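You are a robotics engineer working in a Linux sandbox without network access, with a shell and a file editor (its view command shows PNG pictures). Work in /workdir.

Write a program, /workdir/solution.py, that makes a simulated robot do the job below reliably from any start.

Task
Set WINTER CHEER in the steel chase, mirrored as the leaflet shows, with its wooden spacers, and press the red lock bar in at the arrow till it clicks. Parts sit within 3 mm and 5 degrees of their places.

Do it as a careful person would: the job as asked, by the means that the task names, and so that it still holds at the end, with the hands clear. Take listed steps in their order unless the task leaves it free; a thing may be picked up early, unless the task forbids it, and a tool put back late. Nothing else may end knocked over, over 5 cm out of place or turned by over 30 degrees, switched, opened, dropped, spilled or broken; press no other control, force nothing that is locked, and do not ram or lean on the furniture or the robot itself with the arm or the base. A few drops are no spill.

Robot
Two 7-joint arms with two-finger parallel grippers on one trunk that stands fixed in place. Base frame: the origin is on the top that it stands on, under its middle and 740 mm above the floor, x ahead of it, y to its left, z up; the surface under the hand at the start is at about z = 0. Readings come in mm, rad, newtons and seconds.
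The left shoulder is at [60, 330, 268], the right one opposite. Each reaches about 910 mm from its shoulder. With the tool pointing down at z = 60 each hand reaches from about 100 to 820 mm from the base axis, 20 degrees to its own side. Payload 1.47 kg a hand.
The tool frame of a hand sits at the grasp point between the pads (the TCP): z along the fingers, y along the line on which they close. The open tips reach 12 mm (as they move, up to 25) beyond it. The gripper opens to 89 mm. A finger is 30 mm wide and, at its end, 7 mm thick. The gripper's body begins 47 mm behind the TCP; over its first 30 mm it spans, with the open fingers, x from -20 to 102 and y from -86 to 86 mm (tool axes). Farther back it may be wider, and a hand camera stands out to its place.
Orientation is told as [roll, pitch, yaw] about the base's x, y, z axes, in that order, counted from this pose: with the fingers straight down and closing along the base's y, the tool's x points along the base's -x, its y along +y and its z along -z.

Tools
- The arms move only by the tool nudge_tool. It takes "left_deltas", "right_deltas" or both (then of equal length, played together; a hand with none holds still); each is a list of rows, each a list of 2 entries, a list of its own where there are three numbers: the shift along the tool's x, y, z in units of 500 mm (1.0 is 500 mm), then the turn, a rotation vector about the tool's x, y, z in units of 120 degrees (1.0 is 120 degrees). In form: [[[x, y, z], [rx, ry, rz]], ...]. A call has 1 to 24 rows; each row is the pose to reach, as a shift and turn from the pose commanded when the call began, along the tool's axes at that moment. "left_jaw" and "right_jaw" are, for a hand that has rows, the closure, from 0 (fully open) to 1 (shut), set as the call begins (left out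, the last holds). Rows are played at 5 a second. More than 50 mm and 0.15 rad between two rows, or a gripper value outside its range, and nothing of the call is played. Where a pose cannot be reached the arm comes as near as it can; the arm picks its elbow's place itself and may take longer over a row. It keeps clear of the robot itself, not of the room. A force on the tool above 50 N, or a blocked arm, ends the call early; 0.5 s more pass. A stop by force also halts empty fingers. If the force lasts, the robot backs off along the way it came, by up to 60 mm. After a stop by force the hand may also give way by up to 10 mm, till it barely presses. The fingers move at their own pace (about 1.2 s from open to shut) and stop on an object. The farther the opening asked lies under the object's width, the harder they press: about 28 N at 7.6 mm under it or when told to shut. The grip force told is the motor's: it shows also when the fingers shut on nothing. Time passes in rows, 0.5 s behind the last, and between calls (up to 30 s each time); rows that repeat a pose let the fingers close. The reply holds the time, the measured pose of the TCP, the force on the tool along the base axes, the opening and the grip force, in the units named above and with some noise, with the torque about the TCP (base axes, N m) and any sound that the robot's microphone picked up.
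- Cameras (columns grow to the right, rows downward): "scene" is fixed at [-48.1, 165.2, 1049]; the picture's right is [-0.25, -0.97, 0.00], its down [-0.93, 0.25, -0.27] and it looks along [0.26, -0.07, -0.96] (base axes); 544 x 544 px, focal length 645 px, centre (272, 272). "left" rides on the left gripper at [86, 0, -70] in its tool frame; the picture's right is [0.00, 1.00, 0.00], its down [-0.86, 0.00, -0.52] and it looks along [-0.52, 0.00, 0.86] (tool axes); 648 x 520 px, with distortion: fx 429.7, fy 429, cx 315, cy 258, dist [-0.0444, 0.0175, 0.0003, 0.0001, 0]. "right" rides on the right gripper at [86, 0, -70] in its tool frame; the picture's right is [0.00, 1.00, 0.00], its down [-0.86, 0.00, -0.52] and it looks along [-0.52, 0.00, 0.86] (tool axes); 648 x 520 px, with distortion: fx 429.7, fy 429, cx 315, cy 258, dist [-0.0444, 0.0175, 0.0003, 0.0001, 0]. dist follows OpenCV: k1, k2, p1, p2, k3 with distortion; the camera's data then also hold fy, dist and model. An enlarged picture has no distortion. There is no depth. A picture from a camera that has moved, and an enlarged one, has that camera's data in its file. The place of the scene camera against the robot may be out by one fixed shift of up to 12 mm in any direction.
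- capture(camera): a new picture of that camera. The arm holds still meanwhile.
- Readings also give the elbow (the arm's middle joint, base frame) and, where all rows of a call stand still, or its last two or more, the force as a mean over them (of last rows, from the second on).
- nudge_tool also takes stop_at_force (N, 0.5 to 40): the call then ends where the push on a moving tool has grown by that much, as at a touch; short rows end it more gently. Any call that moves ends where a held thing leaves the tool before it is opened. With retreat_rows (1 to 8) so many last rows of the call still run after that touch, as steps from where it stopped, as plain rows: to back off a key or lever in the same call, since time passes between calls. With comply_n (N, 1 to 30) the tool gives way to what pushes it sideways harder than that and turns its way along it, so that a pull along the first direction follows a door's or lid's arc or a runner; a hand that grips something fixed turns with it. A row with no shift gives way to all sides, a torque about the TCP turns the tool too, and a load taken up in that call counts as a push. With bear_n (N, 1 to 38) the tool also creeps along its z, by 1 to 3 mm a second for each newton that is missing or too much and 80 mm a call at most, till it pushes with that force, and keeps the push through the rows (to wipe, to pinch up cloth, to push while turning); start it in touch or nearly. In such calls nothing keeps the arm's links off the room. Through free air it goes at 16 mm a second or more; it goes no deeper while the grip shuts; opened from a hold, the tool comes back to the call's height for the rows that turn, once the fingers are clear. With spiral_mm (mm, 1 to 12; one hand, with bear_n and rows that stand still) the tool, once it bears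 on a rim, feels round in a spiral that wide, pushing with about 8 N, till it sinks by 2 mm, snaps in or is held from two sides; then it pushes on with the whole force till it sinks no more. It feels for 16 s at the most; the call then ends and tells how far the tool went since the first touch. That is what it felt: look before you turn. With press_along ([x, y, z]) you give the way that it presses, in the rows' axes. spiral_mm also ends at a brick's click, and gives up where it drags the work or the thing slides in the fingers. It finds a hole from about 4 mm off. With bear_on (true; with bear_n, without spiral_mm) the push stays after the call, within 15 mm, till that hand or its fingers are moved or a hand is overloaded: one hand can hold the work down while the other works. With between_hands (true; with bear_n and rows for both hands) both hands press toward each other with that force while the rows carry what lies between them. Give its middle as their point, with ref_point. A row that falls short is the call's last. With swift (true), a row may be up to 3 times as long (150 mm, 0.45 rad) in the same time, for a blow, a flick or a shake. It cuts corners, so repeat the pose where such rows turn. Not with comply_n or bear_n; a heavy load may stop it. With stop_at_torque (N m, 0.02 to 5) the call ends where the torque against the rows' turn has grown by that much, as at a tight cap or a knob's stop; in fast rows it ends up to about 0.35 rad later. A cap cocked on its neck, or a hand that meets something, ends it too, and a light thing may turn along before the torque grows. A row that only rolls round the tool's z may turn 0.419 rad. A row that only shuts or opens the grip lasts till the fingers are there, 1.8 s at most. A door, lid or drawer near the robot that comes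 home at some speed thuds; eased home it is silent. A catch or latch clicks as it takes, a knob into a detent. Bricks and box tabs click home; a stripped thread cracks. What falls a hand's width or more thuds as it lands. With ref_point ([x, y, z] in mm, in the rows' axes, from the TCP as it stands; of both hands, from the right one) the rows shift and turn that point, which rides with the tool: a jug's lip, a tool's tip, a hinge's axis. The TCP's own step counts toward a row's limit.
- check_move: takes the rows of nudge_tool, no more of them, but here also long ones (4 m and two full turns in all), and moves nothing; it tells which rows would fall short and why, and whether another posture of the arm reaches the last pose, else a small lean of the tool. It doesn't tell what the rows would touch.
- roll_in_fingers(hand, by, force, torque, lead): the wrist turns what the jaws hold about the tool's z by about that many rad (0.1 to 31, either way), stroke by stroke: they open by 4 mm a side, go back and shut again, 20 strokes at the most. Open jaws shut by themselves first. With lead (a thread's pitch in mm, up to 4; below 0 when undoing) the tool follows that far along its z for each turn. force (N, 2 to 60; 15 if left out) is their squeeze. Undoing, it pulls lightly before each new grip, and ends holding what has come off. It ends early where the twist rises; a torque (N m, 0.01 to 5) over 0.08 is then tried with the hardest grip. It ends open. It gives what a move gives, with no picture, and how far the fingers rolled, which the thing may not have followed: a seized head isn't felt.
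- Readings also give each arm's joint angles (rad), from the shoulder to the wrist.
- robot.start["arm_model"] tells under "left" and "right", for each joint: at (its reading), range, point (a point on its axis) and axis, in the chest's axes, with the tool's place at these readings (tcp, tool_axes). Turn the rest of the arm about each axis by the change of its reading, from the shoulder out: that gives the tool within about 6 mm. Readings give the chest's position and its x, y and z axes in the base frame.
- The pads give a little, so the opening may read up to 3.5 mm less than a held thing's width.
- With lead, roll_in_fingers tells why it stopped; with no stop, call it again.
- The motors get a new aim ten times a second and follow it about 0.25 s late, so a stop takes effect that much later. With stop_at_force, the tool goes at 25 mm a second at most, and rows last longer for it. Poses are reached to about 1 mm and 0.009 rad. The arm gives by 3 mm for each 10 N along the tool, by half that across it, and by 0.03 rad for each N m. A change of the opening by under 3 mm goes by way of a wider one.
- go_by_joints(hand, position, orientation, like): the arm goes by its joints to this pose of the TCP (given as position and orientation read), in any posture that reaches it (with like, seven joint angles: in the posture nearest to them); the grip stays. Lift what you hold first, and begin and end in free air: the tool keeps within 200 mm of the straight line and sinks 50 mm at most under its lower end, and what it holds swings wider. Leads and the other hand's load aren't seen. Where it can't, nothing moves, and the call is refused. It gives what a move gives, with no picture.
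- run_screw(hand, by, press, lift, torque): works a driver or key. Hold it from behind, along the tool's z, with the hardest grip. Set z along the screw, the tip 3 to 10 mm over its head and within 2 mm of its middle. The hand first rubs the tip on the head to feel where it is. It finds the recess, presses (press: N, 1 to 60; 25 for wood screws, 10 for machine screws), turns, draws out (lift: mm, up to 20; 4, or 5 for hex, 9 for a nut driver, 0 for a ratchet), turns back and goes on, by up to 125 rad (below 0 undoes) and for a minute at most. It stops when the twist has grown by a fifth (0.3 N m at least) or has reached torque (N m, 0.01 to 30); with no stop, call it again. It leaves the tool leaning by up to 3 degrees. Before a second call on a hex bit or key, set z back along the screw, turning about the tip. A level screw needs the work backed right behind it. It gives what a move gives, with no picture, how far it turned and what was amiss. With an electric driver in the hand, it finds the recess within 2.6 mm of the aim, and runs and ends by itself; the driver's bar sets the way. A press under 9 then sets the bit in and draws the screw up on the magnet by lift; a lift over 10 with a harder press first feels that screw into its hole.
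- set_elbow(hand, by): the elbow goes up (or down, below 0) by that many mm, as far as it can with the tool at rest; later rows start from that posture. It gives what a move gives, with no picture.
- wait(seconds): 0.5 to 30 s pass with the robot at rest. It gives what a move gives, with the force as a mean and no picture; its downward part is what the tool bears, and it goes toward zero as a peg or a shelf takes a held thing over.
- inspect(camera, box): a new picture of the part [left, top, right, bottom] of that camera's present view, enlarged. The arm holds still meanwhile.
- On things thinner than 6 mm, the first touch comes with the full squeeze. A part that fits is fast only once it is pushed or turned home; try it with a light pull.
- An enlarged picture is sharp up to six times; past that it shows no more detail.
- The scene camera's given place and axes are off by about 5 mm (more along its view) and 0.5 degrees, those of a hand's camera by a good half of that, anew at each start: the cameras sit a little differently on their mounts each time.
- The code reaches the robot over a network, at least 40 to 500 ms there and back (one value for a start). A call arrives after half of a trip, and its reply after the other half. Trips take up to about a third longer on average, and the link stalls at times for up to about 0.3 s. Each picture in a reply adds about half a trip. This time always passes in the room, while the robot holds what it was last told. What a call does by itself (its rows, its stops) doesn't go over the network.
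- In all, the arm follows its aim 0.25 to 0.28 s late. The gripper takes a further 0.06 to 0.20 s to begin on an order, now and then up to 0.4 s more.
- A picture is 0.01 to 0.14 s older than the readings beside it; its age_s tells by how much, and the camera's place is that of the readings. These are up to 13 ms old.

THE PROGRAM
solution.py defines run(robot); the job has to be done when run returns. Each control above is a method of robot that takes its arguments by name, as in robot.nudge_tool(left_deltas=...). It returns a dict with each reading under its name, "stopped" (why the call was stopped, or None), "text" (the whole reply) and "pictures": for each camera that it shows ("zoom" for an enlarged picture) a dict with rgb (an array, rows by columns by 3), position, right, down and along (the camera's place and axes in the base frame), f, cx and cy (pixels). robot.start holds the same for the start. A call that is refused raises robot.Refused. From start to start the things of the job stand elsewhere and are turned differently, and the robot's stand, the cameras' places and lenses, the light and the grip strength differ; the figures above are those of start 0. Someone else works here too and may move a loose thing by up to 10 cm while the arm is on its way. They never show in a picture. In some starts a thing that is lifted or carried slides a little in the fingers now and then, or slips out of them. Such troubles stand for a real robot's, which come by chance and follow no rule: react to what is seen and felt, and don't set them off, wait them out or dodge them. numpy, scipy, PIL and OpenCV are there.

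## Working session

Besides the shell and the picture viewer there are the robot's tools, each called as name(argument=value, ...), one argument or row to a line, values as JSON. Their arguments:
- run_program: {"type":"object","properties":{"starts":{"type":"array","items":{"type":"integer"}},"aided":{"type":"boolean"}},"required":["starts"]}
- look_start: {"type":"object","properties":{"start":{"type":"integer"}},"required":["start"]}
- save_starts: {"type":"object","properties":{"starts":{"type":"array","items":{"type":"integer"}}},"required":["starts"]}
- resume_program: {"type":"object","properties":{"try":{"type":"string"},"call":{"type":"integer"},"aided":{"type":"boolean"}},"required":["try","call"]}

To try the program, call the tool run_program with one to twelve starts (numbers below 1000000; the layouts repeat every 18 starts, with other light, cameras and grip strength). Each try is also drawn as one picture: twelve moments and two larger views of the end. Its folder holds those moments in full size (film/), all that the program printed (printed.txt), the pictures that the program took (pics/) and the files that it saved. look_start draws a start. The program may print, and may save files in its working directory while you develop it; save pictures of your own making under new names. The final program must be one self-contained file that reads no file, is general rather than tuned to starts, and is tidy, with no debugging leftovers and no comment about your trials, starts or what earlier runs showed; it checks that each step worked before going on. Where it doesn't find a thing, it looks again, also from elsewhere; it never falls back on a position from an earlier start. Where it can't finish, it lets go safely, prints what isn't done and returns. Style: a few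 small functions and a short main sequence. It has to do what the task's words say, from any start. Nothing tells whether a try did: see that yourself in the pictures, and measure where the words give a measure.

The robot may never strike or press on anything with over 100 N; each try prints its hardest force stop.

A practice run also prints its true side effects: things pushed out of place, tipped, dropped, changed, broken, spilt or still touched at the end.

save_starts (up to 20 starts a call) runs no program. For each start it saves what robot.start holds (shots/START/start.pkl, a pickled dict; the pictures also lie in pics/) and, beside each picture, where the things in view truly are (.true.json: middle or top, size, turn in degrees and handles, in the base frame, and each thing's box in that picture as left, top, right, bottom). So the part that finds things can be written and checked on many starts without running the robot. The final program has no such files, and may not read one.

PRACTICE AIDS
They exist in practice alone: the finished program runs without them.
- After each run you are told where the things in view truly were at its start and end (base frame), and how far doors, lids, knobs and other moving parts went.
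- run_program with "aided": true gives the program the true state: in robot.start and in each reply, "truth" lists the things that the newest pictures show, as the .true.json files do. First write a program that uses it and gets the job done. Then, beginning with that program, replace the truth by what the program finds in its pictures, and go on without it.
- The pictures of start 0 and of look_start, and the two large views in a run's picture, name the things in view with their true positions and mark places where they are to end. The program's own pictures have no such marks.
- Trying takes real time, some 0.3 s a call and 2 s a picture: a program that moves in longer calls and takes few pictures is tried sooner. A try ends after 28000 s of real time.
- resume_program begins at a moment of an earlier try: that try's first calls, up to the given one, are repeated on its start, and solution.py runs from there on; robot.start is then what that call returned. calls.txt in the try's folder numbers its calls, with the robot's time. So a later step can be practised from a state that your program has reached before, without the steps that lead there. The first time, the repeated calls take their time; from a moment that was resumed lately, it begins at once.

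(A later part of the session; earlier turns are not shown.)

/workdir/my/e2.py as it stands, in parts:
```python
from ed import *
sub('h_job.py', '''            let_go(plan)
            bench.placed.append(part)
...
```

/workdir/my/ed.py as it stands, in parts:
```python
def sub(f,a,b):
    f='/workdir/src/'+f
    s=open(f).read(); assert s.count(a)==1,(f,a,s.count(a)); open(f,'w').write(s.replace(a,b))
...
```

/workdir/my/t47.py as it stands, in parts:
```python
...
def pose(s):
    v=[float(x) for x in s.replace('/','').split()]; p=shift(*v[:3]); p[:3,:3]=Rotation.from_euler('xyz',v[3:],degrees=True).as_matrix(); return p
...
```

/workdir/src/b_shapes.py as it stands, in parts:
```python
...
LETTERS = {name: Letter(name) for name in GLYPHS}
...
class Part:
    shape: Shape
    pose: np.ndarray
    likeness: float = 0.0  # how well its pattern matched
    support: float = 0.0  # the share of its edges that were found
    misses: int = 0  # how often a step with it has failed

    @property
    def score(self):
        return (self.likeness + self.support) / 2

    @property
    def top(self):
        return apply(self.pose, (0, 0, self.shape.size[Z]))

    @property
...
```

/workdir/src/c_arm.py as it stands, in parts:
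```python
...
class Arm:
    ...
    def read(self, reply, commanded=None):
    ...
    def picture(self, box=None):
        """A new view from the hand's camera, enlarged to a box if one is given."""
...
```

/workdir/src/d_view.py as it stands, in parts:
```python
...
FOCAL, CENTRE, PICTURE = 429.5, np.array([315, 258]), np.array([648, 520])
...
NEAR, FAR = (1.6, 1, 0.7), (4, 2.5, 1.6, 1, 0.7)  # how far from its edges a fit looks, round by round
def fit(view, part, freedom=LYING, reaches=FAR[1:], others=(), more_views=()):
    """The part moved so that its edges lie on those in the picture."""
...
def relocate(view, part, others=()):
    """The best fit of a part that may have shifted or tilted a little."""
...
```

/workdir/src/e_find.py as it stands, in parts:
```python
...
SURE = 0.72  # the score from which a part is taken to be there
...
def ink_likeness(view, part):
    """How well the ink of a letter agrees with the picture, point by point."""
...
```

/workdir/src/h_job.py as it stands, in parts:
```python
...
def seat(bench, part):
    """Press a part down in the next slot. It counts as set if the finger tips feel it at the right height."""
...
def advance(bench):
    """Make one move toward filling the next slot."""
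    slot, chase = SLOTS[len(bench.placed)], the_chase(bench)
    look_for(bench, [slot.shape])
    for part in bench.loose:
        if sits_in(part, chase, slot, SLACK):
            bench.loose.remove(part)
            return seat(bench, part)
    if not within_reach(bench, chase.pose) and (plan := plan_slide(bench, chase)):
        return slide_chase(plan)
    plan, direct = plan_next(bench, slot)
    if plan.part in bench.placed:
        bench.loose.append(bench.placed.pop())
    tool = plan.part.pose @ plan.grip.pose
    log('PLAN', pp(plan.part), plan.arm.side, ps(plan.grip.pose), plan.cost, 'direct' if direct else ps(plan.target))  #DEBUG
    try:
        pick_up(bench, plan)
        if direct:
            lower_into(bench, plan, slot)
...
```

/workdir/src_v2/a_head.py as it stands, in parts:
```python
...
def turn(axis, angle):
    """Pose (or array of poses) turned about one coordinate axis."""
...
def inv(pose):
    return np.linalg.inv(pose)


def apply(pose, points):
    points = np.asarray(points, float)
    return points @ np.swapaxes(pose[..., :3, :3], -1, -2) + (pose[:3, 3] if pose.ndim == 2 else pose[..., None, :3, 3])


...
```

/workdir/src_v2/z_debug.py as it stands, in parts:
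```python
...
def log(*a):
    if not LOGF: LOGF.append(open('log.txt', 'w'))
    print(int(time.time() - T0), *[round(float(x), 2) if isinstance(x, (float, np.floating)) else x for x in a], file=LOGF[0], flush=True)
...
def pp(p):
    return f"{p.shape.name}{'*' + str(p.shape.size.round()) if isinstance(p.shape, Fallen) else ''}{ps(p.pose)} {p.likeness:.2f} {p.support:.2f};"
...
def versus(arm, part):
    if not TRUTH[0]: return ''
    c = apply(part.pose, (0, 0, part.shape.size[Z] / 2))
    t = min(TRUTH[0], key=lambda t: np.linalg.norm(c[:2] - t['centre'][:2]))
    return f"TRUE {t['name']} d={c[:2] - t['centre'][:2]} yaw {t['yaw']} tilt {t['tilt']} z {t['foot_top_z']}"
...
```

```bash
cd /workdir; cat src/e_find.py
```

```text
# ---------------------------------------------------------------- finding things

SURE = 0.72  # the score from which a part is taken to be there


class Bench:
    """The arms, and what is known of the things before them."""

    def __init__(self, robot):
        self.room = Room()
        self.arms = left, right = [Arm(robot, side, self.room) for side in SHOULDERS]
        left.other, right.other = right, left
        self.loose, self.placed = [], []
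        self.focus = None  # where something last went missing
        self.dropped = set()  # shapes that may lie in any way
        self.taken_spots = []  # where a part met something unknown as it was put down
        self.failed = []  # arms and tool poses that did not lead to a grip

    def known(self, shape):
        return [part for part in self.loose if part.shape.upright is shape]

    def forget(self, part):
        self.loose, self.focus = [other for other in self.loose if other is not part], part.top

    def lose(self, part):
        """Forget a part that may now lie in any way."""
        self.dropped.add(part.shape.upright)
        self.forget(part)

    def doubt(self, part):
        """Count a miss against a loose part. It is sought anew if it may not lie as was thought."""
        part.misses += 1
        if part in self.loose and (part.misses > 1 or part.shape.upright in self.dropped):
            self.lose(part)

    def note(self, part):
        """Add a loose part, in place of whatever was thought to lie there."""
        kept = [other for other in self.loose if other.shape is CHASE or other.distance(part.middle) > -3]
        self.loose = [other for other in kept if other is not part] + [part]

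    def beside(self, part):
        return [other for other in self.loose + self.placed if other is not part]

    def ground(self, points):
        """Height of the table, the mat or the chase's floor under points."""
        height = self.room.ground(points)
        for chase in self.known(CHASE):
            local = apply(inv(chase.pose), points) * (1, 1, 0) + (0, 0, FLOOR)
            inside = (abs(local[..., :2]) < POCKET + 4).all(-1)
            height = np.where(inside, apply(chase.pose, local)[..., Z].round(), height)
        return height


def aim(point, distance, yaw, lean):
    """The tool pose that puts a point in the middle of the hand's picture."""
    camera = turn(Z, yaw) @ turn(Y, lean) @ DOWN @ CAMERA
    camera[:3, 3] = point - distance * camera[:3, Z]
    return camera @ inv(CAMERA)


def go_to_one(arms, tools, opening=FULL_OPENING):
    """Bring an arm to whichever of the tool poses is the easiest to reach. Gives that arm, or None."""
    options = [(arm.best_posture([tool], opening, arm.joints), arm) for arm in arms for tool in tools]
    for (_, joints), arm in sorted((option for option in options if option[0]), key=lambda option: option[0][0])[:4]:
        with contextlib.suppress(Trouble):
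            arm.travel(joints)
            arm.nudge(np.zeros(6), opening=opening)
            return arm
    return None


def plan_lookouts(bench, cells):
    """Arms and postures high above the table, each with how well it sees these cells."""
    offset = RANDOM.uniform(-25, 25, 3)
    for arm, x, y, yaw in itertools.product(bench.arms, (130, 270, 410), (-150, 0, 160, 320), range(4)):
        y = SHOULDERS[arm.side][Y] - y * np.sign(SHOULDERS[arm.side][Y])
        tool = aim(offset + (x, y, 400), 0, yaw * np.pi / 2, 0.35)
        if found := arm.best_posture([tool], FULL_OPENING):
            cost, joints = found
            own, other = arm_spheres(arm.side, joints, FULL_OPENING), arm_spheres(arm.other.side, PARKED, FULL_OPENING)
            yield arm, joints, in_sight(tool @ CAMERA, np.r_[own, other], cells) / (1 + cost / 10)


def tour(bench, beyond_wall=0):
    """Go from lookout to lookout, first round the focus, until all the table has been in sight."""
    for yaw in (0, 2, -2) if bench.focus is not None else ():
        tools = [aim(bench.focus, distance, yaw + swing, 0.3) @ shift(x=-35)
                 for distance in (250, 320) for swing in (-0.7, 0, 0.7)]
        if arm := go_to_one(bench.arms, tools):
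            yield arm
    cells = grid(np.arange(0, 620, 25), np.arange(bench.room.wall[Y, 3] - beyond_wall, 470, 25), [20])
    lookouts, unseen, last = list(plan_lookouts(bench, cells)), np.ones(len(cells)), None
    while lookouts:
        gains = [sight @ unseen * (1.4 if arm is last else 1) for arm, _, sight in lookouts]
        if max(gains) < 1:
            return
        last, joints, sight = lookouts.pop(np.argmax(gains))
        try:
            last.travel(joints)
        except Trouble:
            continue
        unseen[sight > 0] = 0
        last.set_opening(FULL_OPENING)
        yield last


def find_border(wood, points, outward, guess, reach, swing):
    """Contrast and pose, near the guess, of an outline that has bare wood on its outer side only."""
    shifts, found = grid(*[np.arange(-r, r + 1, 3) for r in reach]), []
    for yaw in np.arange(-swing, swing + 0.001, 0.01):
        pose = guess @ turn(Z, yaw)
        sides = [apply(pose, points + step * np.array(outward))[:, :2] + shifts[:, None] for step in (4, -4)]
        contrast = np.subtract(*[sample(wood, side[..., ::-1] / 2 + len(wood) / 2).mean(1) for side in sides])
        found.append((contrast.max(), shift(*shifts[contrast.argmax()]) @ pose))
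    return max(found, key=lambda entry: entry[0])


def measure_room(bench):
    """Look round until the mat and the leaflet's foot stand out from the wooden table."""
    cells = grid(np.arange(-800, 800, 2), np.arange(-800, 800, 2), [0])
    total, count = np.zeros((2, len(cells)), np.float32)
    rim = prism_edges(rectangle(-MAT_SIZE / 2, MAT_SIZE / 2), 0, 0, 20)
    foot = np.r_[grid([0], np.linspace(-205, 205, 42), [0]), grid(range(2, 14, 2), (-210, 210), [0])]
    foot_outward = [(-1, 0, 0)] * 42 + [(0, -1, 0), (0, 1, 0)] * 6
    wall_foot = grid(range(-150, 151, 10), [0], [0])
    for arm in itertools.islice(tour(bench, beyond_wall=150), 7):
        view = arm.picture()
        seen = view.shows(cells) & (norm(cells - view.eye) < 1.6 * view.eye[Z])
        warmth = ndimage.map_coordinates(view.colour(WOOD, 0.9), view.pixels(cells[seen]).T[::-1], order=0)
        total[seen] += np.tanh((warmth - np.percentile(warmth, 90) + 0.3) / 0.1)
        count[seen] += 1
    wood = cv2.GaussianBlur((total / np.maximum(count, 1)).reshape(800, 800), (0, 0), 1.5)
    mat_contrast, mat = find_border(wood, rim[:, 0], rim[:, 2], shift(340, -30), (130, 220), 0.2)
    foot_contrast, leaflet = find_border(wood, foot, foot_outward, mat @ shift(175), (90, 90), 0.15)
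    wall_contrast, wall = find_border(wood, wall_foot, (0, 1, 0), mat @ shift(y=-530), (0, 90), 0)
    log('room', mat_contrast, ps(mat), foot_contrast, ps(inv(mat) @ leaflet), wall_contrast, ps(inv(mat) @ wall))  #DEBUG
    if min(mat_contrast, foot_contrast) < 0.7:
        raise Trouble("the mat and the leaflet were not made out")
    bench.room.mat, bench.room.leaflet, bench.room.leaflet_half = mat, leaflet, 216
    bench.room.wall = wall if wall_contrast > 1 else mat @ shift(y=-525)


def spots(view, colour=RED):
    """Places that have more of a colour than their surroundings, the clearest first. All upright parts are reddish."""
    shrink = min(1.1 / view.scale(view.point(view.centre, 20)), 1)
    red = cv2.resize(view.colour(colour, 1.35), None, fx=shrink, fy=shrink, interpolation=cv2.INTER_AREA)
    levels = np.uint8(np.clip((red - np.median(red)) * 200 + 60, 0, 255))
    excess = cv2.GaussianBlur(np.maximum(np.float32(levels) - cv2.medianBlur(levels, 75), 0) / 200, (0, 0), 5)
    peaks = (excess == ndimage.maximum_filter(excess, 21)) & (excess > 0.035)
    pixels = np.argwhere(peaks)[np.argsort(-excess[peaks]), ::-1]
    return view.point((pixels + 0.5) / shrink - 0.5, 19)


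def search(view, shape, point, reach, anchor=0.0):
    """The best fit of a shape that stands, turned any way, within reach of a point (by a spot anchor along its x)."""
    step = 1.3 + shape.size.max() / 70
    yaws = np.arange(0, np.pi if shape.symmetric else 2 * np.pi, 3.5 * step / shape.size.max())
    rough = [match(view, shape, flat(*point, yaw) @ shift(-anchor), reach, step) for yaw in yaws]
    return fit(view, best_of(rough), RESTING, FAR)


def ink_likeness(view, part):
    """How well the ink of a letter agrees with the picture, point by point."""
    face = grid(*[np.linspace(-r, r, round(r / 0.3)) for r in part.shape.size[:2] / 2 - 1.5], [LETTER_HEIGHT])
    rays = face - apply(inv(part.pose), view.eye)
    depths = np.linspace(0, LETTER_HEIGHT - LETTER_BODY, 3)
    ink = [part.shape.inked(face - rays / rays[:, 2:] * depth) for depth in depths]
    tan = sample(view.colour(TAN, blur_for(0.3 * view.scale(part.top))), view.pixels(apply(part.pose, face))[None])[0]
    low, high = np.percentile(tan, (30, 96))
    tan = np.clip((tan - low) / (high - low + 1e-6), 0.15, 0.6)
    return -np.corrcoef(tan, 0.4 * ink[0] + 0.6 * np.any(ink, 0))[0, 1] if np.ptp(tan) else 0


def read_letter(view, part):
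    """The letter, and its way up, that fits best where a letter was found."""
    turns = [turn(Z, k * np.pi / 2) for k in range(0, 4, 1 if part.shape.size[X] > 35 else 2)]
    rivals = [shape for shape in LETTERS.values() if abs(shape.size[X] - part.shape.size[X]) < 5]
    fits = [fit(view, Part(shape, part.pose @ way), reaches=reaches)
            for shape in rivals for way in turns for reaches in (NEAR, FAR)]
    log('read', *[(p.shape.name, round(float(ink_likeness(view, p)), 2), round(float(p.score), 2)) for p in sorted(fits, key=lambda p: -ink_likeness(view, p))[:3]])  #DEBUG
    return max(fits, key=lambda letter: ink_likeness(view, letter) + letter.score / 2)


def read_part(view, part):
    """Settle which letter a part is, or on which side the lock bar has its tab."""
    if part.shape is LOCK:
        ways = [part.pose, part.pose @ shift(LOCK.boxes[0, 1, X]) @ turn(Z, np.pi)]
        return best_of(fit(view, Part(LOCK, pose), reaches=NEAR) for pose in ways)
    return read_letter(view, part) if isinstance(part.shape, Letter) else part


def level_out(bench, view, part, others):
    """The part lying flat on the mat, on the table or in the chase, if that fits the picture about as well."""
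    ground = (bench.room if part.shape is CHASE else bench).ground(part.corners)
    if np.ptp(ground) or abs(ground[0] - part.pose[Z, 3]) > 4:
        return part
    level = fit(view, Part(part.shape, flat(*part.top[:2], ground[0], yaw_of(part.pose))), others=others)
    return level if level.score > part.score - 0.04 else part


def zoom_on(arm, view, point, half):
    """An enlarged picture of a square of that half width round a point."""
    size = PICTURE / PICTURE[1] * np.clip(half * view.scale(point), 44, 259)
    centre = np.clip(view.pixels(point), size, PICTURE - size)
    return arm.picture([*centre - size, *centre + size])


def identify(bench, arm, view, spot):
    """The part that makes a spot in a view, or None."""
    foot = np.r_[spot[:2], bench.ground(spot)]
    for shape, reach, anchor in ((CHASE, 9, ARROW[:, X].mean()), (LOCK, 48, 0), (BAR, 75, 0)):
        if not any(part.shape.upright is shape for part in bench.beside(None)):
            part = read_part(view, search(view, shape, foot, reach, anchor))
            log('big', pp(part))  #DEBUG
            if part.score > SURE and part.likeness > 0.7:
                return part
    close = zoom_on(arm, view, spot, 55)
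    fits = [search(close, shape, foot, 12) for shape in (SPACER, *LETTERS.values())]
    log('small', spot, *[pp(p) for p in sorted(fits, key=lambda p: -p.score)[:2]])  #DEBUG
    part = best_of(fits)
    if part.shape is LETTERS["I"]:  # it may be one stroke of a wider letter
        part = best_of([part, *(search(close, shape, part.pose[:3, 3], 14) for shape in LETTERS.values())])
    part = read_part(close, part)
    return part if part.score > SURE else None


def scan(bench, arm, view, held=()):
    """Bring the list of loose parts up to date with a view. Gives the new finds that need a closer look first."""
    found, doubtful = spots(view), []
    for part in list(bench.loose):
        in_view = in_sight(view.camera, view.robot, part.corners).all()
        plain = part.shape is not CHASE and part.shape.upright not in bench.dropped
        if plain and in_view and not (part.distance(found) < 9).any() and fit(view, part, RESTING, FAR).score < 0.6:
            log('gone', pp(part))  #DEBUG
            bench.loose.remove(part)
    clear = in_sight(view.camera, view.robot, found) & view.shows(found, held)
    for spot in found[clear & (bench.room.distance(found) > 3)]:
        new = all(part.distance(spot) > 9 for part in bench.beside(None) + doubtful)
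        if new and (part := identify(bench, arm, view, spot)):
            log('found', pp(part), versus(arm, part))  #DEBUG
            if part.shape in bench.dropped and not (isinstance(part.shape, Letter) and part.score > 0.88):
                doubtful.append(part)
            else:
                bench.note(part)
    return doubtful


def views_round(bench, part):
    """Close pictures of a part from its four sides, as far as the arms get there."""
    for quarter in range(4):
        yaws = yaw_of(part.pose) + quarter * np.pi / 2 + np.array([-0.4, 0.4])
        if arm := go_to_one(bench.arms, [aim(part.top, 170, yaw, lean) for yaw in yaws for lean in (-0.2, 0)]):
            yield arm.picture()


def bare_share(views, part):
    """How much of a fallen letter's +x side is bare wood, as against ink."""
    width, length, height = part.shape.size
    along, across = np.linspace(-0.4, 0.4, 15) * length, np.linspace(0.15, 0.85, 9)
    view = max(views, key=lambda view: apply(inv(part.pose), view.eye)[X])
    side, top = [sample(view.colour(OCHRE, 0.9), view.pixels(apply(part.pose, points))[None]) for points in
                 (grid([width / 2], along, across * height), grid((across - 0.5) * width, along, [height]))]
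    log('ink', np.percentile(side, (10, 50, 90)), np.percentile(top, (10, 50, 90)))  #DEBUG
    return (side > np.median(top) - 0.1).mean() if apply(inv(part.pose), view.eye)[X] > 50 else 0.7


def height_above_ground(bench, part):
    return (part.corners[:, Z] - bench.ground(part.corners)).min()


def is_borne(bench, part):
    """Whether a part rests on the ground or on other parts, rather than in the air."""
    propped = any(other.distance(part.outline).min() < 4 for other in bench.beside(None))
    return propped or height_above_ground(bench, part) < 6


def resting_score(bench, part):
    """The score of a fit, lowered if it has the part sunk into the ground or hovering just above it."""
    height = height_above_ground(bench, part)
    return part.score - 0.1 * (2 < abs(height) < 6) if height > -6 else 0


def examine(bench, view, part):
    """Work out from several sides what lies, and how, where a view showed a dropped part; None if nothing does."""
    views = list(views_round(bench, part)) or [view]
    ray = (part.middle - view.eye) / norm(part.middle - view.eye)
    poses = [shift(*ray * depth) @ part.pose for depth in range(-30, 46, 3)]
    pose = max(poses, key=lambda pose: sum(match(each, part.shape, pose).likeness for each in views))
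    part = fit(views[0], Part(part.shape, pose), TUMBLED, (6, *FAR), more_views=views[1:])
    upright, others, middle = part.shape.upright, bench.beside(None), part.pose @ shift(*part.shape.boxes[0].mean(0))
    rivals = [Part(shape, middle @ turn(Z, quarter * np.pi / 2) @ shift(*-shape.boxes[0].mean(0)))
              for shape in (upright, *fallen_shapes(upright)) for quarter in range(2 if shape.symmetric else 4)]
    rivals += [search(views[0], shape, (*part.middle[:2], bench.ground(part.middle)), 14) for shape in LETTERS.values()]
    fits = [fit(views[0], rival, TUMBLED, FAR, others, views[1:]) for rival in rivals]
    part = max(fits, key=lambda each: resting_score(bench, each))
    log('examined', len(views), *[pp(p) for p in sorted(fits, key=lambda p: -p.score)[:2]], versus(None, part))  #DEBUG
    plausible = (len(views) > 2 or is_borne(bench, part)) and all(other.distance(part.middle) > 2 for other in others)
    if part.score < SURE - 0.05 or not resting_score(bench, part) or not plausible:
        return None
    ways = [replace(part, pose=part.pose @ turn(Z, yaw)) for yaw in (0, np.pi)]
    return min(ways, key=lambda way: bare_share(views, way)) if part.shape.colour == OCHRE else part


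def find_dropped(bench, view, upright):
    """Search a view for a part that may lie on any face, on the table or on other things."""
    others, fits = bench.beside(None), []
    for shape in (upright, *fallen_shapes(upright)):
        found = spots(view, OCHRE if shape.colour == OCHRE else RED)
        for spot in found[view.shows(found) & (bench.room.distance(found) > 3)][:30]:
            piled = any(part.distance(spot) < 20 for part in others)
            for height in bench.ground(spot) + np.array([0, 11, 22] if piled else [0]):
                x, y, _ = view.point(view.pixels(spot), height + shape.size[Z])
                fits.append(search(view, shape, (x, y, height), shape.size.max() / 2 - 6))
    fits = [part for part in fits if all(other.distance(part.middle) > 2 for other in others)]
    fits = [relocate(view, part) for part in sorted(fits, key=lambda part: -part.score)[:12]]
    log('dropped?', *[pp(p) for p in sorted(fits, key=lambda part: -part.score)[:4]])  #DEBUG
    while fits and (guess := best_of(fits)).score > SURE:
        if part := examine(bench, view, guess):
            return bench.note(part)
        fits = [other for other in fits if not guess.covers(view.eye, other.middle[None], beyond=True)]


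def reread_doubles(bench):
    """Read from close by the letters of which there seem to be several, for one of them may be another."""
    for part in [part for part in bench.loose if isinstance(part.shape, Letter) and len(bench.known(part.shape)) > 1]:
        for view in itertools.islice(views_round(bench, part), 1):
            if (letter := read_letter(view, relocate(view, part))).score > SURE:
                bench.note(letter)


def look_for(bench, shapes, rounds=3):
    """Look round until all these shapes are known to lie somewhere."""
    def missing():
        return {shape for shape in shapes if len(bench.known(shape)) < shapes.count(shape)}

    for attempt in range(rounds):
        if attempt == 1 and missing():
            reread_doubles(bench)
        if attempt == 2 and missing():
            bench.loose = [part for part in bench.loose if not isinstance(part.shape, Letter)]
        lookouts = tour(bench)
        while missing() and (arm := next(lookouts, None)):
            view = arm.picture()
            for guess in scan(bench, arm, view):
                if part := examine(bench, view, guess):
                    bench.note(part)
            for shape in missing() & bench.dropped:
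                find_dropped(bench, view, shape)
    if missing():
        raise NotFound("not found: " + ", ".join(shape.name for shape in missing()))


def calibrate_camera(bench, arm):
    """Learn how a camera sits on its mount by looking at one letter from all round."""
    letters = [part for part in bench.loose if isinstance(part.shape, Letter) and part.shape.size[X] > 20
               and not bench.ground(part.corners).any()
               and (abs(apply(inv(bench.room.mat), part.top)[:2]) < MAT_SIZE / 2 - 15).all()]
    if not letters:
        raise Trouble("no letter lies flat on the mat")
    letter = min(letters, key=lambda part: (part.misses, norm(part.top - (330, SHOULDERS[arm.side][Y] / 3, 0))))
    stands = (-2, 150, 0), (-1, 150, 0), (-1, 250, 0.45), (0, 150, 0), (1, 180, -0.25), (1, 150, 0)
    views = []
    for quarter, distance, lean in stands:
        if go_to_one([arm], [aim(letter.top, distance, quarter * np.pi / 2 + yaw, lean) for yaw in (-0.4, 0, 0.4)]):
            views.append(arm.picture([*CENTRE - PICTURE / 4, *CENTRE + PICTURE / 4]))
    start = Part(letter.shape, flat(*letter.pose[:2, 3], 0, yaw_of(letter.pose)))
    fix, agreement = calibrate(views, start) if len(views) > 3 else (None, 0)
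    log('calibrated', arm.side, len(views), None if fix is None else fix * (1, 1, 1, 1e3, 1e3, 1e3, 100), agreement, pp(start), versus(arm, start))  #DEBUG
    if agreement < SURE:
        letter.misses += 1
        raise Trouble(f"the {arm.side} camera's pictures do not agree")
    arm.camera_fix = fix
```

```bash
cd /workdir; cat src/f_plan.py src/g_hand.py src/z_debug.py; cat my/t48.py
```

```text
# ---------------------------------------------------------------- choosing grips and places

RISE = 42  # how far above its place a part is carried
GRIP_TRIES = 2  # with one arm at one tool pose
FINGER_HALF = 15
OVER_BAR = 16.2  # finger tips this high above the chase's floor clear the spacing bar


@dataclass
class Grip:
    pose: np.ndarray  # of the tool, in the part's frame
    width: float
    cost: float


@dataclass
class Plan:
    cost: float
    part: Part
    arm: Arm
    grip: Grip
    opening: float  # of the fingers as they come down
    joints: np.ndarray  # the posture above the part
    target: np.ndarray = None
    hold: np.ndarray = None  # the part's pose in the tool's frame, once it is held


def grip_at(x, y, height, yaw, width, lean=0.0):
    """The grip that has the finger tips at this place on a part."""
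    pose = flat(x, y, height, yaw) @ turn(Y, lean) @ DOWN @ shift(z=-tip_depth(width))
    return Grip(pose, width, 2 * abs(lean) + np.hypot(x, y) / 15 + max(height - 13, 0))


def setting_grips(shape):
    """Series of grips, each from deep to shallow, that keep the fingers clear of the chase and of what is in it."""
    if isinstance(shape, Fallen):
        return []
    if shape is LOCK:
        x, heights, width = -FINGER_HALF - 1.5, [10], 28
    elif shape is BAR:
        x, heights, width = 0, [5, 10], shape.size[Y]
    else:
        x, width = min(shape.size[X] / 2 - FINGER_HALF - 2.2, 0), LETTER_LENGTH
        heights = [12.2] if shape is SPACER else [14.8 if shape is LETTERS["I"] else 13.3, OVER_BAR]
    return [[grip_at(x, 0, height, yaw, width) for height in heights] for yaw in (0, np.pi)]


@functools.cache
def other_grips(shape):
    """Series of grips, each from deep to shallow, that serve to fetch a part from an awkward place."""
    series = []
    for (low, high), quarter, side, lean in itertools.product(shape.boxes, range(4), (0, -1, 1), (0, -0.35, 0.35, 0.7)):
        size, (along, across) = high - low, (Y, X) if quarter % 2 else (X, Y)
        x, y, _ = (low + high) / 2 + side * max(size[along] / 3, 9) * np.eye(3)[along]
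        deep = low[Z] + max(size[Z] / 2 - 1, 2.5 + FINGER_HALF * np.sin(abs(lean)))
        series.append([])
        for height in np.r_[deep, np.arange(high[Z] - 3.2, deep, -1.5)[::-1]] if size[across] < 50 else ():
            grip = grip_at(x, y, height, quarter * np.pi / 2, size[across], lean)
            pad = grid(range(-14, 15, 2), [0], tip_depth(grip.width) - np.arange(0.5, 24))
            area = 2 * (box_distance(apply(grip.pose, pad), low, high) < 0).sum()
            if area > 40 and shape.distance(apply(grip.pose, finger_points(grip.width, grip.width + 16))).min() > 0.7:
                series[-1].append(replace(grip, cost=2 * abs(lean) + np.hypot(x, y) / 15 + 150 / area))
    return list(filter(None, series))


def levelled(grip, part):
    """The grip turned about its lower finger tip, so that the fingers close more nearly level on a tilted part."""
    _, slope, steepness = (part.pose @ grip.pose)[Z, :3]
    angle = np.clip(np.arctan2(slope, -steepness), -0.3, 0.3)
    tip = shift(0, -np.sign(slope) * grip.width / 2, tip_depth(grip.width))
    return Grip(grip.pose @ tip @ turn(X, angle) @ inv(tip), grip.width, grip.cost + 3 * abs(angle))


@functools.cache
def finger_points(width, opening, gap=2):
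    """Points, in the tool's frame, that fill the room the fingers take as they open from a gap beside a width."""
    levels = [(0, 7), (8, 13), (16, 13), (30, 16), (46, 26), (75, 60 - opening / 6)]
    along, tip = np.linspace(-FINGER_HALF, FINGER_HALF, 11), tip_depth(width)
    finger = np.concatenate([grid(along, np.linspace(width / 2 + gap, opening / 2 + thickness, 6), [tip - up])
                             for up, thickness in levels])
    return np.r_[finger, finger * (1, -1, 1)]


def free_opening(bench, part, tool, width, margin=0.7):
    """The widest opening round a grip on a part at which the fingers neither touch nor pinch other things, or None."""
    others = [other for other in bench.beside(part) if other.distance(tool[:3, 3]) < 110]
    for opening in width + np.array([16, 12, 9, 6, 4]):
        points = apply(tool, finger_points(width, opening))
        swept = np.r_[points, apply(tool, finger_points(width, opening, gap=-2))]
        gaps = [other.distance(points if other.shape is CHASE else swept).min() for other in others]
        if min([*gaps, (points[:, Z] - bench.room.ground(points)).min()]) > margin:
            return opening
    return None


def reach(arm, tool, opening, like=None):
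    """Cost and posture above a tool pose, from which the arm can go down to it; or None."""
    return arm.best_posture([shift(z=RISE) @ tool, tool], opening, like)


def view_is_free(tool, part):
    """Whether the camera of a hand that comes down to this pose sees the part past the mast."""
    eyes = [(shift(z=height) @ tool @ CAMERA)[:3, 3] for height in (RISE, RISE / 2)]
    blocked = [box_crossed(eye, part.corners, *MAST_PLATE) | hidden(eye, part.corners, MAST, MAST_RADII)
               for eye in eyes]
    return np.mean(blocked, 1).max() < 0.2


def roomy_grips(bench, part, series):
    """From each series, the deepest grip for which the fingers have room, with their opening."""
    sloping = [grips for grips in series if abs((part.pose @ grips[0].pose)[Z, Y]) > 0.1]
    for grips in series + [[levelled(grip, part) for grip in grips] for grips in sloping]:
        for grip in grips:
            if opening := free_opening(bench, part, part.pose @ grip.pose, grip.width):
                yield grip, opening
                break


def pick_options(bench, part, series):
    """The arms and grips with which a part can be lifted, as plans without a target."""
    for grip, opening in roomy_grips(bench, part, series):
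        tool = part.pose @ grip.pose
        for arm in bench.arms if view_is_free(tool, part) else ():
            failures = sum(arm is other and norm(untwist(inv(tool) @ pose) * (1, 1, 1, 40, 40, 40)) < 8
                           for other, pose in bench.failed)
            if failures < GRIP_TRIES and (found := reach(arm, tool, opening)):
                cost = found[0] + grip.cost + 6 / (opening - grip.width) + 3 * failures
                yield Plan(cost, part, arm, grip, opening, found[1])


def with_target(plan, target):
    """The plan that goes on to put the part at the target, or None if the arm cannot."""
    found = reach(plan.arm, target @ plan.grip.pose, plan.grip.width + 8)
    return found and replace(plan, cost=plan.cost + found[0], target=target)


def rolled(plan, roll):
    """The plan that lets the part go just above the origin, rolled by an angle; or None if the fingers forbid it."""
    tipped, grip = turn(Y, -roll), plan.grip
    foot = apply(tipped, plan.part.shape.corners)[:, Z].min()
    fingers = apply(tipped @ grip.pose, finger_points(grip.width, grip.width + 8))[:, Z].min()
    fall, lean = max(foot - fingers + 1.5, 0), norm((tipped @ grip.pose)[:2, Z])
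    if fall > 6 or lean > 0.83:
        return None
    return replace(plan, cost=plan.cost + fall + 3 * lean, target=shift(z=fall - foot) @ tipped)


def with_spots(bench, plans, spots):
    """Yield the best of some plans for one spot after another, rolling a fallen part over where that can be done."""
    for roll in dict.fromkeys([plans[0].part.shape.roll, 0]):
        ways = sorted(filter(None, (rolled(plan, roll) for plan in plans)), key=lambda way: way.cost)[:16]
        for spot in spots:
            roomy = [way for way in ways if way.grip.width + 16 ==
                     free_opening(bench, way.part, spot @ way.target @ way.grip.pose, way.grip.width)]
            if plan := cheapest(with_target(way, spot @ way.target) for way in roomy):
                yield plan


def cheapest(plans):
    return min(filter(None, plans), key=lambda plan: plan.cost, default=None)


def free_spots(bench, part):
    """Poses on the mat with room round them for the part and the fingers, the roomiest first."""
    outline = grid(*[np.linspace(-r, r, 3 + int(r / 6)) for r in part.shape.size[:2] / 2], [9])
    poses = np.array([bench.room.mat @ flat(x, y, 0, yaw) for x, y, yaw in
                      grid(range(-110, 111, 22), range(-286, 287, 22), np.arange(4) * np.pi / 2)])
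    points = apply(poses, outline)
    room = np.min([other.distance(points).min(1) for other in bench.beside(part) + bench.taken_spots], 0)
    room[bench.room.ground(points).min(1) < 0] = 0
    order = np.argsort(norm(poses[:, :2, 3] - (300, 0)) / 15 - np.minimum(room, 45) + RANDOM.uniform(0, 3, len(room)))
    return poses[order[room[order] > 24]]


def plan_direct(bench, parts, target):
    """The best way to bring one of the parts to the target in one go, or None."""
    return cheapest(with_target(plan, target) for part in parts
                    for plan in pick_options(bench, part, setting_grips(part.shape)))


def plan_aside(bench, parts, target):
    """A way to bring one of the parts to a free spot from which it can go on to the target."""
    for part in parts:
        options = list(pick_options(bench, part, other_grips(part.shape)))
        onward = [(arm, grip) for arm in bench.arms for grip, *_ in setting_grips(part.shape.upright)
                  if reach(arm, target @ grip.pose, grip.width + 8)]
        spots = (spot for spot in free_spots(bench, part)
                 if any(reach(arm, spot @ grip.pose, FULL_OPENING) for arm, grip in onward))
        if options and (plan := next(with_spots(bench, options, list(itertools.islice(spots, 25))), None)):
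            return plan
    bench.forget(parts[0])
    raise Trouble(f"the {parts[0].shape.name} cannot be gripped where it lies")


# ---------------------------------------------------------------- picking up and putting down

TOUCH = 6  # newtons that end a careful move


def confirm(bench, view, part):
    """Measure a loose part anew; it is forgotten if it is no longer there."""
    others = bench.beside(part)
    found = level_out(bench, view, read_part(view, relocate(view, part, others)), others)
    if found.shape.symmetric and found.pose[:3, X] @ part.pose[:3, X] < 0:
        found.pose = found.pose @ turn(Z, np.pi)
    log('confirm', pp(found), versus(None, found))  #DEBUG
    if found.score < SURE - 0.05:
        bench.forget(part)
        raise Trouble(f"the {part.shape.name} is not where it was seen")
    same = found.shape is part.shape and found.pose[:3, X] @ part.pose[:3, X] > 0.9
    part.shape, part.pose = found.shape, found.pose
    bench.note(part)
    if not same:
        raise Trouble(f"the {part.shape.name} was taken for something else")


def is_held(plan):
    return -4 < plan.arm.opening - plan.grip.width < 4.5 and plan.arm.squeeze > 8


def find_in_hand(plan):
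    """Measure how the part sits in the fingers. Gives the view."""
    arm, part = plan.arm, plan.part
    view = arm.picture()
    found = relocate(view, Part(part.shape, view.tool @ plan.hold))
    log('in hand', pp(found), 'change', ps(inv(view.tool @ plan.hold) @ found.pose))  #DEBUG
    if not is_held(plan) or found.score < 0.6:
        raise Trouble(f"the {part.shape.name} is not seen in the fingers")
    part.pose, plan.hold = found.pose, inv(view.tool) @ found.pose
    arm.load = apply(plan.hold, part.shape.corners)
    return view


def pick_up(bench, plan):
    """Look at a part from close by, grip it and lift it."""
    arm, part, grip = plan.arm, plan.part, plan.grip
    arm.set_opening(plan.opening)
    arm.travel(plan.joints)
    view = arm.picture()
    scan(bench, arm, view)
    confirm(bench, view, part)
    if not arm.move(part.pose @ grip.pose @ shift(z=-18), stop_at_force=TOUCH):
        raise Trouble("the hand does not get to the part")
    confirm(bench, arm.picture(), part)
    tool = part.pose @ grip.pose
    opening = free_opening(bench, part, tool, grip.width, margin=0)
    above = opening and arm.move(tool @ shift(z=-15), opening=opening, rest=2)
    if not (above and arm.move(tool, row_length=3, stop_at_force=TOUCH)):
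        raise Trouble("there is no room for the fingers")
    arm.set_opening(max(grip.width - 10, 0))
    if not is_held(plan):
        raise Trouble(f"the fingers missed the {part.shape.name}")
    bench.loose.remove(part)
    plan.hold = inv(arm.tool) @ part.pose
    arm.move(shift(z=RISE) @ tool, row_length=10)
    find_in_hand(plan)
    arm.rise()


def carry(plan, target):
    """Bring the held part above a target. Gives a view from there."""
    found = reach(plan.arm, target @ inv(plan.hold), plan.grip.width + 8, like=plan.arm.joints)
    if not found:
        raise Trouble("the arm cannot reach the place")
    plan.arm.travel(found[1])
    return find_in_hand(plan)


def ease_to(plan, pose):
    """Move the held part slowly to a pose, stopping at a touch. Tells whether it got there."""
    arrived = plan.arm.move(pose @ inv(plan.hold), row_length=3, stop_at_force=TOUCH)
    if "blocked" in str(plan.arm.reply["stopped"]):
        raise Trouble(f"the {plan.arm.side} arm is blocked")
    return arrived


def let_go(plan):
    arm = plan.arm
    arm.set_opening(max(arm.opening, plan.grip.width + 7))
    arm.load, plan.hold = np.zeros((0, 3)), None
    arm.move(arm.commanded @ shift(z=-20), row_length=7)
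    arm.rise()


def tip_over(plan):
    """Stroke the bar that stands on edge between the fingers onto its broad side."""
    plan.arm.set_opening(plan.grip.width + 16)
    for across, up in ((6.5, 1), (7.5, 9), (12, 1.5)):
        plan.arm.move(shift(z=up) @ plan.arm.commanded @ shift(y=across), row_length=3, stop_at_force=TOUCH)


def put_down(bench, plan):
    """Stand the held part on a free spot."""
    part = plan.part
    scan(bench, plan.arm, carry(plan, plan.target), held=[part])
    if any(other.distance(apply(plan.target, part.shape.corners)).min() < 15 for other in bench.loose):
        raise Trouble("the spot is no longer free")
    ease_to(plan, shift(z=0.3) @ plan.target)
    find_in_hand(plan)
    if part.pose[Z, 3] > plan.target[Z, 3] + 4:
        bench.taken_spots.append(Part(part.shape, plan.target))
        raise Trouble("the spot is not free")
    if part.shape in fallen_shapes(BAR):
        tip_over(plan)
    let_go(plan)
    bench.note(part)
    if isinstance(part.shape, Fallen):
        bench.forget(part)


def put_away(bench, plan):
    """Rid the hand of its part on a free spot, level or else as it has slid. Tells whether that worked."""
    for attempt in range(6):
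        if not is_held(plan):
            break
        spots = free_spots(bench, plan.part)[3 * attempt:120]
        level = replace(plan, grip=replace(plan.grip, pose=inv(plan.hold)))
        if way := next(itertools.chain(with_spots(bench, [level], spots), with_spots(bench, [plan], spots)), None):
            plan.target = way.target @ way.grip.pose @ plan.hold
            plan.target[Z, 3] -= apply(plan.target, plan.part.shape.corners)[:, Z].min(initial=0)
            with contextlib.suppress(Trouble):
                plan.arm.rise()
                put_down(bench, plan)
                return True
    return False


def recover(bench, plan):
    """After a mishap, leave the hand empty and above the table."""
    arm = plan.arm
    if plan.hold is None:
        let_go(plan)
    elif not put_away(bench, plan):
        if is_held(plan):
            arm.move(shift(z=-arm.lowest(arm.joints)) @ arm.tool, row_length=3, stop_at_force=TOUCH)
        bench.lose(Part(plan.part.shape, shift(*(arm.tool @ plan.hold)[:2, 3])))
        let_go(plan)


import pickle, time
np.set_printoptions(precision=2, suppress=True, linewidth=200)
LOGF = []
T0 = time.time()
def log(*a):
    if not LOGF: LOGF.append(open('log.txt', 'w'))
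    print(int(time.time() - T0), *[round(float(x), 2) if isinstance(x, (float, np.floating)) else x for x in a], file=LOGF[0], flush=True)
def extra(r):
    return ' | '.join(l[:110] for l in r['text'].split('\n') if not l.startswith(('left_', 'right_', 'chest', 'clock', 'left joints allow', 'right joints allow')))
def ps(pose):
    return '(' + ' '.join(f'{v:.1f}' for v in pose[:3, 3]) + ' / ' + ' '.join(f'{v:.1f}' for v in Rotation.from_matrix(pose[:3, :3]).as_euler('xyz', degrees=True)) + ')'
def pp(p):
    return f"{p.shape.name}{'*' + str(p.shape.size.round()) if isinstance(p.shape, Fallen) else ''}{ps(p.pose)} {p.likeness:.2f} {p.support:.2f};"
TRUTH = [[]]
def versus(arm, part):
    if not TRUTH[0]: return ''
    c = apply(part.pose, (0, 0, part.shape.size[Z] / 2))
    t = min(TRUTH[0], key=lambda t: np.linalg.norm(c[:2] - t['centre'][:2]))
    return f"TRUE {t['name']} d={c[:2] - t['centre'][:2]} yaw {t['yaw']} tilt {t['tilt']} z {t['foot_top_z']}"
SAVED = [0]
def keep(view, reply):
    if 'truth' in reply:
        t = reply['truth']; TRUTH[0] = t['things'] if isinstance(t, dict) else t
    d = {k: v for k, v in view.raw.items()}
    d['rgb'] = cv2.imencode('.jpg', d['rgb'], [cv2.IMWRITE_JPEG_QUALITY, 97, cv2.IMWRITE_JPEG_SAMPLING_FACTOR, cv2.IMWRITE_JPEG_SAMPLING_FACTOR_444])[1]
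    SAVED[0] += 1
    with open('views.pkl', 'ab') as f: pickle.dump(dict(tag='', n=SAVED[0], raw=d, tool=view.tool, side=view.side, opening=view.opening, fix=view.fix, robot=view.robot, truth=TRUTH[0]), f)
    log('view', SAVED[0])
from t47 import *
from PIL import Image
data=[]
for run in sorted(glob.glob('/workdir/runs/038*')):
    pose0,ns=pickle.load(open(run+'/n.pkl','rb')); V=load(run.split('/')[-1])
    for n in ns:
        v=mk(V[n]); p=relocate(v,Part(LETTERS['N'],pose0)); data.append((run[-3:],v,p))
def rect(v,p,z=23,res=0.1):
    xs=np.arange(-14,14.01,res); ys=np.arange(22,-22.01,-res)
    g=np.stack(np.meshgrid(xs,ys,[z]),-1)[:,:,0]
    return sample(v.rgb,v.pixels(apply(p.pose,g)))
if __name__=='__main__':
    ims=[]
    for s,v,p in data:
        a=fit(v,p,reaches=NEAR); b=fit(v,Part(p.shape,p.pose@turn(Z,np.pi)),reaches=NEAR)
        print(s,round(p.score,2),apply(inv(p.pose),v.eye).round(),'ink',round(ink_likeness(v,a),3),round(ink_likeness(v,a)-ink_likeness(v,b),4),'score',round(a.score-b.score,4))
        ims.append(rect(v,p))
    ims=ims[::2][:18]; ims+=[ims[0]*0]*(-len(ims)%6)
    Image.fromarray(np.vstack([np.hstack(ims[i:i+6]) for i in range(0,len(ims),6)])).save('a.png')
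```

```bash
cd /workdir/my; cat t47.py; cat > t49.py <<'E'
from t48 import *
import collections
R=collections.defaultdict(list)
for s,v,p in data:
    a=fit(v,p,reaches=NEAR); b=fit(v,Part(p.shape,p.pose@turn(Z,np.pi)),reaches=NEAR)
    R[s].append((round(a.score-b.score,3),round(a.support-b.support,3),round(a.likeness-b.likeness,3),round(ink_likeness(v,a)-ink_likeness(v,b),3),tuple(apply(inv(p.pose),v.eye).round()[:2])))
for s in R:
    print(s, np.sum([r[:4] for r in R[s]],0))
    for r in R[s]: print('    ',*[str(x) for x in r[:4]], [int(x) for x in r[4]])
E
python3 t49.py
```

```text
import pickle,re,sys,glob,types,numpy as np,cv2
sys.path.insert(0,'/workdir')
import solution as S
from solution import *
def load(run):
    out={}
    with open(f'/workdir/runs/{run}/views.pkl','rb') as f:
        while True:
            try: d=pickle.load(f)
            except Exception: break
            out[d['n']]=d
    return out
def mk(d):
    raw=dict(d['raw']); raw['rgb']=cv2.imdecode(raw['rgb'],1); far=np.full((len(RADII),3),5000.)
    return View(raw,types.SimpleNamespace(side=d['side'],camera_fix=d['fix'],tool=d['tool'],opening=d['opening'],spheres=lambda:far,other=types.SimpleNamespace(spheres=lambda:far)))
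def pose(s):
    v=[float(x) for x in s.replace('/','').split()]; p=shift(*v[:3]); p[:3,:3]=Rotation.from_euler('xyz',v[3:],degrees=True).as_matrix(); return p
def checks(run):
    L=open(f'/workdir/runs/{run}/log.txt').read().split('\n'); V=load(run)
    for i,l in enumerate(L):
        m=re.match(r'\d+ chase chase\((.*?)\)',l)
        if m and ' view ' in L[i-1]:
            n=0
            while ' slot ' in L[i+1+n]: n+=1
            names=[L[i+1+k].split(' slot ')[1].split(' (')[0] for k in range(n)]
            k=int(L[i-1].split()[-1])
            if n and names==[s.shape.name for s in SLOTS[:n]] and k in V: yield k,mk(V[k]),Part(CHASE,pose(m.group(1))),n
if __name__=='__main__':
    R=[]
    for run in sys.argv[2:]:
        for k,v,ch,n in checks(run):
            P=[Part(s.shape,ch.pose@s.pose) for s in SLOTS[:n]]
            for j,p in enumerate(P):
                oth=[ch]+[q for q in P if q is not p]
                f=best_of(fit(v,p,LYING,r,oth) for r in (NEAR,FAR))
                g=best_of(fit(v,f,FREE,r,oth) for r in (NEAR,FAR))
                e=untwist(inv(p.pose)@g.pose); R.append((run,k,j,f.score,g.score,*e)); p.pose=f.pose
    pickle.dump(R,open(sys.argv[1],'wb'))
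156 [0.16 0.27 0.05 0.07]
     0.007 0.017 -0.002 -0.006 [-93, -4]
     0.039 0.088 -0.01 -0.007 [-61, -71]
     -0.001 -0.009 0.008 0.026 [7, -92]
     0.04 0.061 0.019 0.015 [83, -86]
     0.048 0.076 0.019 0.018 [93, 0]
     0.026 0.035 0.018 0.022 [59, 61]
161 [0.18 0.29 0.08 0.08]
     0.009 0.011 0.008 -0.013 [-27, 83]
     -0.035 -0.071 0.002 -0.023 [-74, 35]
     0.022 0.043 0.001 -0.023 [-69, -34]
     0.02 0.039 0.001 0.014 [-18, -78]
     0.04 0.064 0.016 0.034 [42, -76]
     0.048 0.076 0.02 0.029 [89, -28]
     0.057 0.089 0.024 0.033 [88, 39]
     0.022 0.038 0.005 0.032 [45, 85]
165 [ 0.1   0.21 -0.01  0.1 ]
     0.015 0.029 0.001 -0.004 [-85, -19]
     0.005 0.008 0.002 0.004 [-42, -70]
     -0.004 -0.011 0.003 0.016 [25, -84]
     0.016 0.017 0.016 0.022 [77, -30]
     0.038 0.067 0.009 0.023 [83, 30]
     0.003 0.05 -0.045 0.038 [41, 81]
     0.019 0.03 0.008 -0.005 [-27, 88]
     0.006 0.016 -0.005 0.001 [-80, 50]
169 [0.19 0.32 0.05 0.06]
     0.024 0.038 0.01 -0.01 [-43, 75]
     0.012 0.027 -0.002 -0.003 [-85, 25]
     0.036 0.057 0.015 0.015 [-23, -85]
     0.019 0.044 -0.006 0.022 [37, -79]
     0.025 0.031 0.019 0.014 [83, -29]
     0.049 0.081 0.017 0.014 [78, 39]
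     0.023 0.046 0.001 0.009 [25, 82]
170 [0.13 0.12 0.14 0.13]
     0.043 0.001 0.085 0.049 [-46, 128]
     -0.002 -0.018 0.013 0.028 [-4, -89]
     0.031 0.053 0.009 0.025 [55, -72]
     0.033 0.049 0.016 0.01 [91, -11]
     0.026 0.031 0.02 0.017 [10, 89]
171 [0.06 0.12 0.   0.  ]
     0.022 0.033 0.011 0.031 [68, 57]
     0.022 0.058 -0.014 -0.012 [-58, 67]
     0.012 0.026 -0.003 -0.008 [-90, 13]
     0.005 -0.0 0.01 -0.008 [-72, -55]
```

```bash
cd /workdir; rm -rf src_v3; cp -r src src_v3; cat my/ed.py; cat > my/e9.py <<'E'
import sys; sys.path.insert(0,'/workdir/my')
def sub(f,a,b):
    p='/workdir/src/'+f; s=open(p).read(); assert s.count(a)==1,(f,a,s.count(a)); open(p,'w').write(s.replace(a,b))
sub('b_shapes.py','''    misses: int = 0  # how often a step with it has failed
''','''    misses: int = 0  # how often a step with it has failed
    way_up_read: bool = False
''')
sub('e_find.py','''def views_round(bench, part):
    """Close pictures of a part from its four sides, as far as the arms get there."""''','''def middle_box(zoom):
    return [*CENTRE - PICTURE / zoom / 2, *CENTRE + PICTURE / zoom / 2]


def views_round(bench, part, box=None):
    """Close pictures of a part from its four sides, as far as the arms get there."""''')
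sub('e_find.py','''for lean in (-0.2, 0)]):
            yield arm.picture()

''','''for lean in (-0.2, 0)]):
            yield arm.picture(box)


def read_way_up(bench, part):
    """Settle from all sides which way up a letter lies that looks nearly alike both ways."""
    ways, scores = turn(Z, [0, np.pi]), np.zeros(2)
    for view in views_round(bench, part, middle_box(3.2)):
        if (seen := relocate(view, part)).score > SURE:
            scores += [fit(view, Part(part.shape, seen.pose @ way), reaches=NEAR).score for way in ways]
        log('WAYUP', pp(seen), scores, versus(None, seen))  #DEBUG
    part.pose, part.way_up_read = part.pose @ ways[scores.argmax()], True

''')
sub('e_find.py','views.append(arm.picture([*CENTRE - PICTURE / 4, *CENTRE + PICTURE / 4]))','views.append(arm.picture(middle_box(2)))')
sub('h_job.py','''            return seat(bench, part)
    if not within''','''            return seat(bench, part)
        if part.shape is slot.shape is LETTERS["N"] and not part.way_up_read:
            read_way_up(bench, part)
    if not within''')
E
python3 my/e9.py && src/mk.sh; cat my/ev.sh
```

```text
def sub(f,a,b):
    f='/workdir/src/'+f
    s=open(f).read(); assert s.count(a)==1,(f,a,s.count(a)); open(f,'w').write(s.replace(a,b))
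def between(f,a,b,new):
    f='/workdir/src/'+f
    s=open(f).read(); i=s.index(a); j=s.index(b,i+1) if b else len(s); open(f,'w').write(s[:i]+new+s[j:])
#!/bin/bash
# events of a run
grep -E "${2:-CHAOS|TROUBLE2|WRONG|examined|leant}" /workdir/runs/$1/log.txt | grep -v "TROUBLE2 chaos" | sed "s/'name': //; s/'centre': //; s/'foot_top_z': //; s/ block//; s/letter //; s/'//g" | cut -c1-${3:-170}
```

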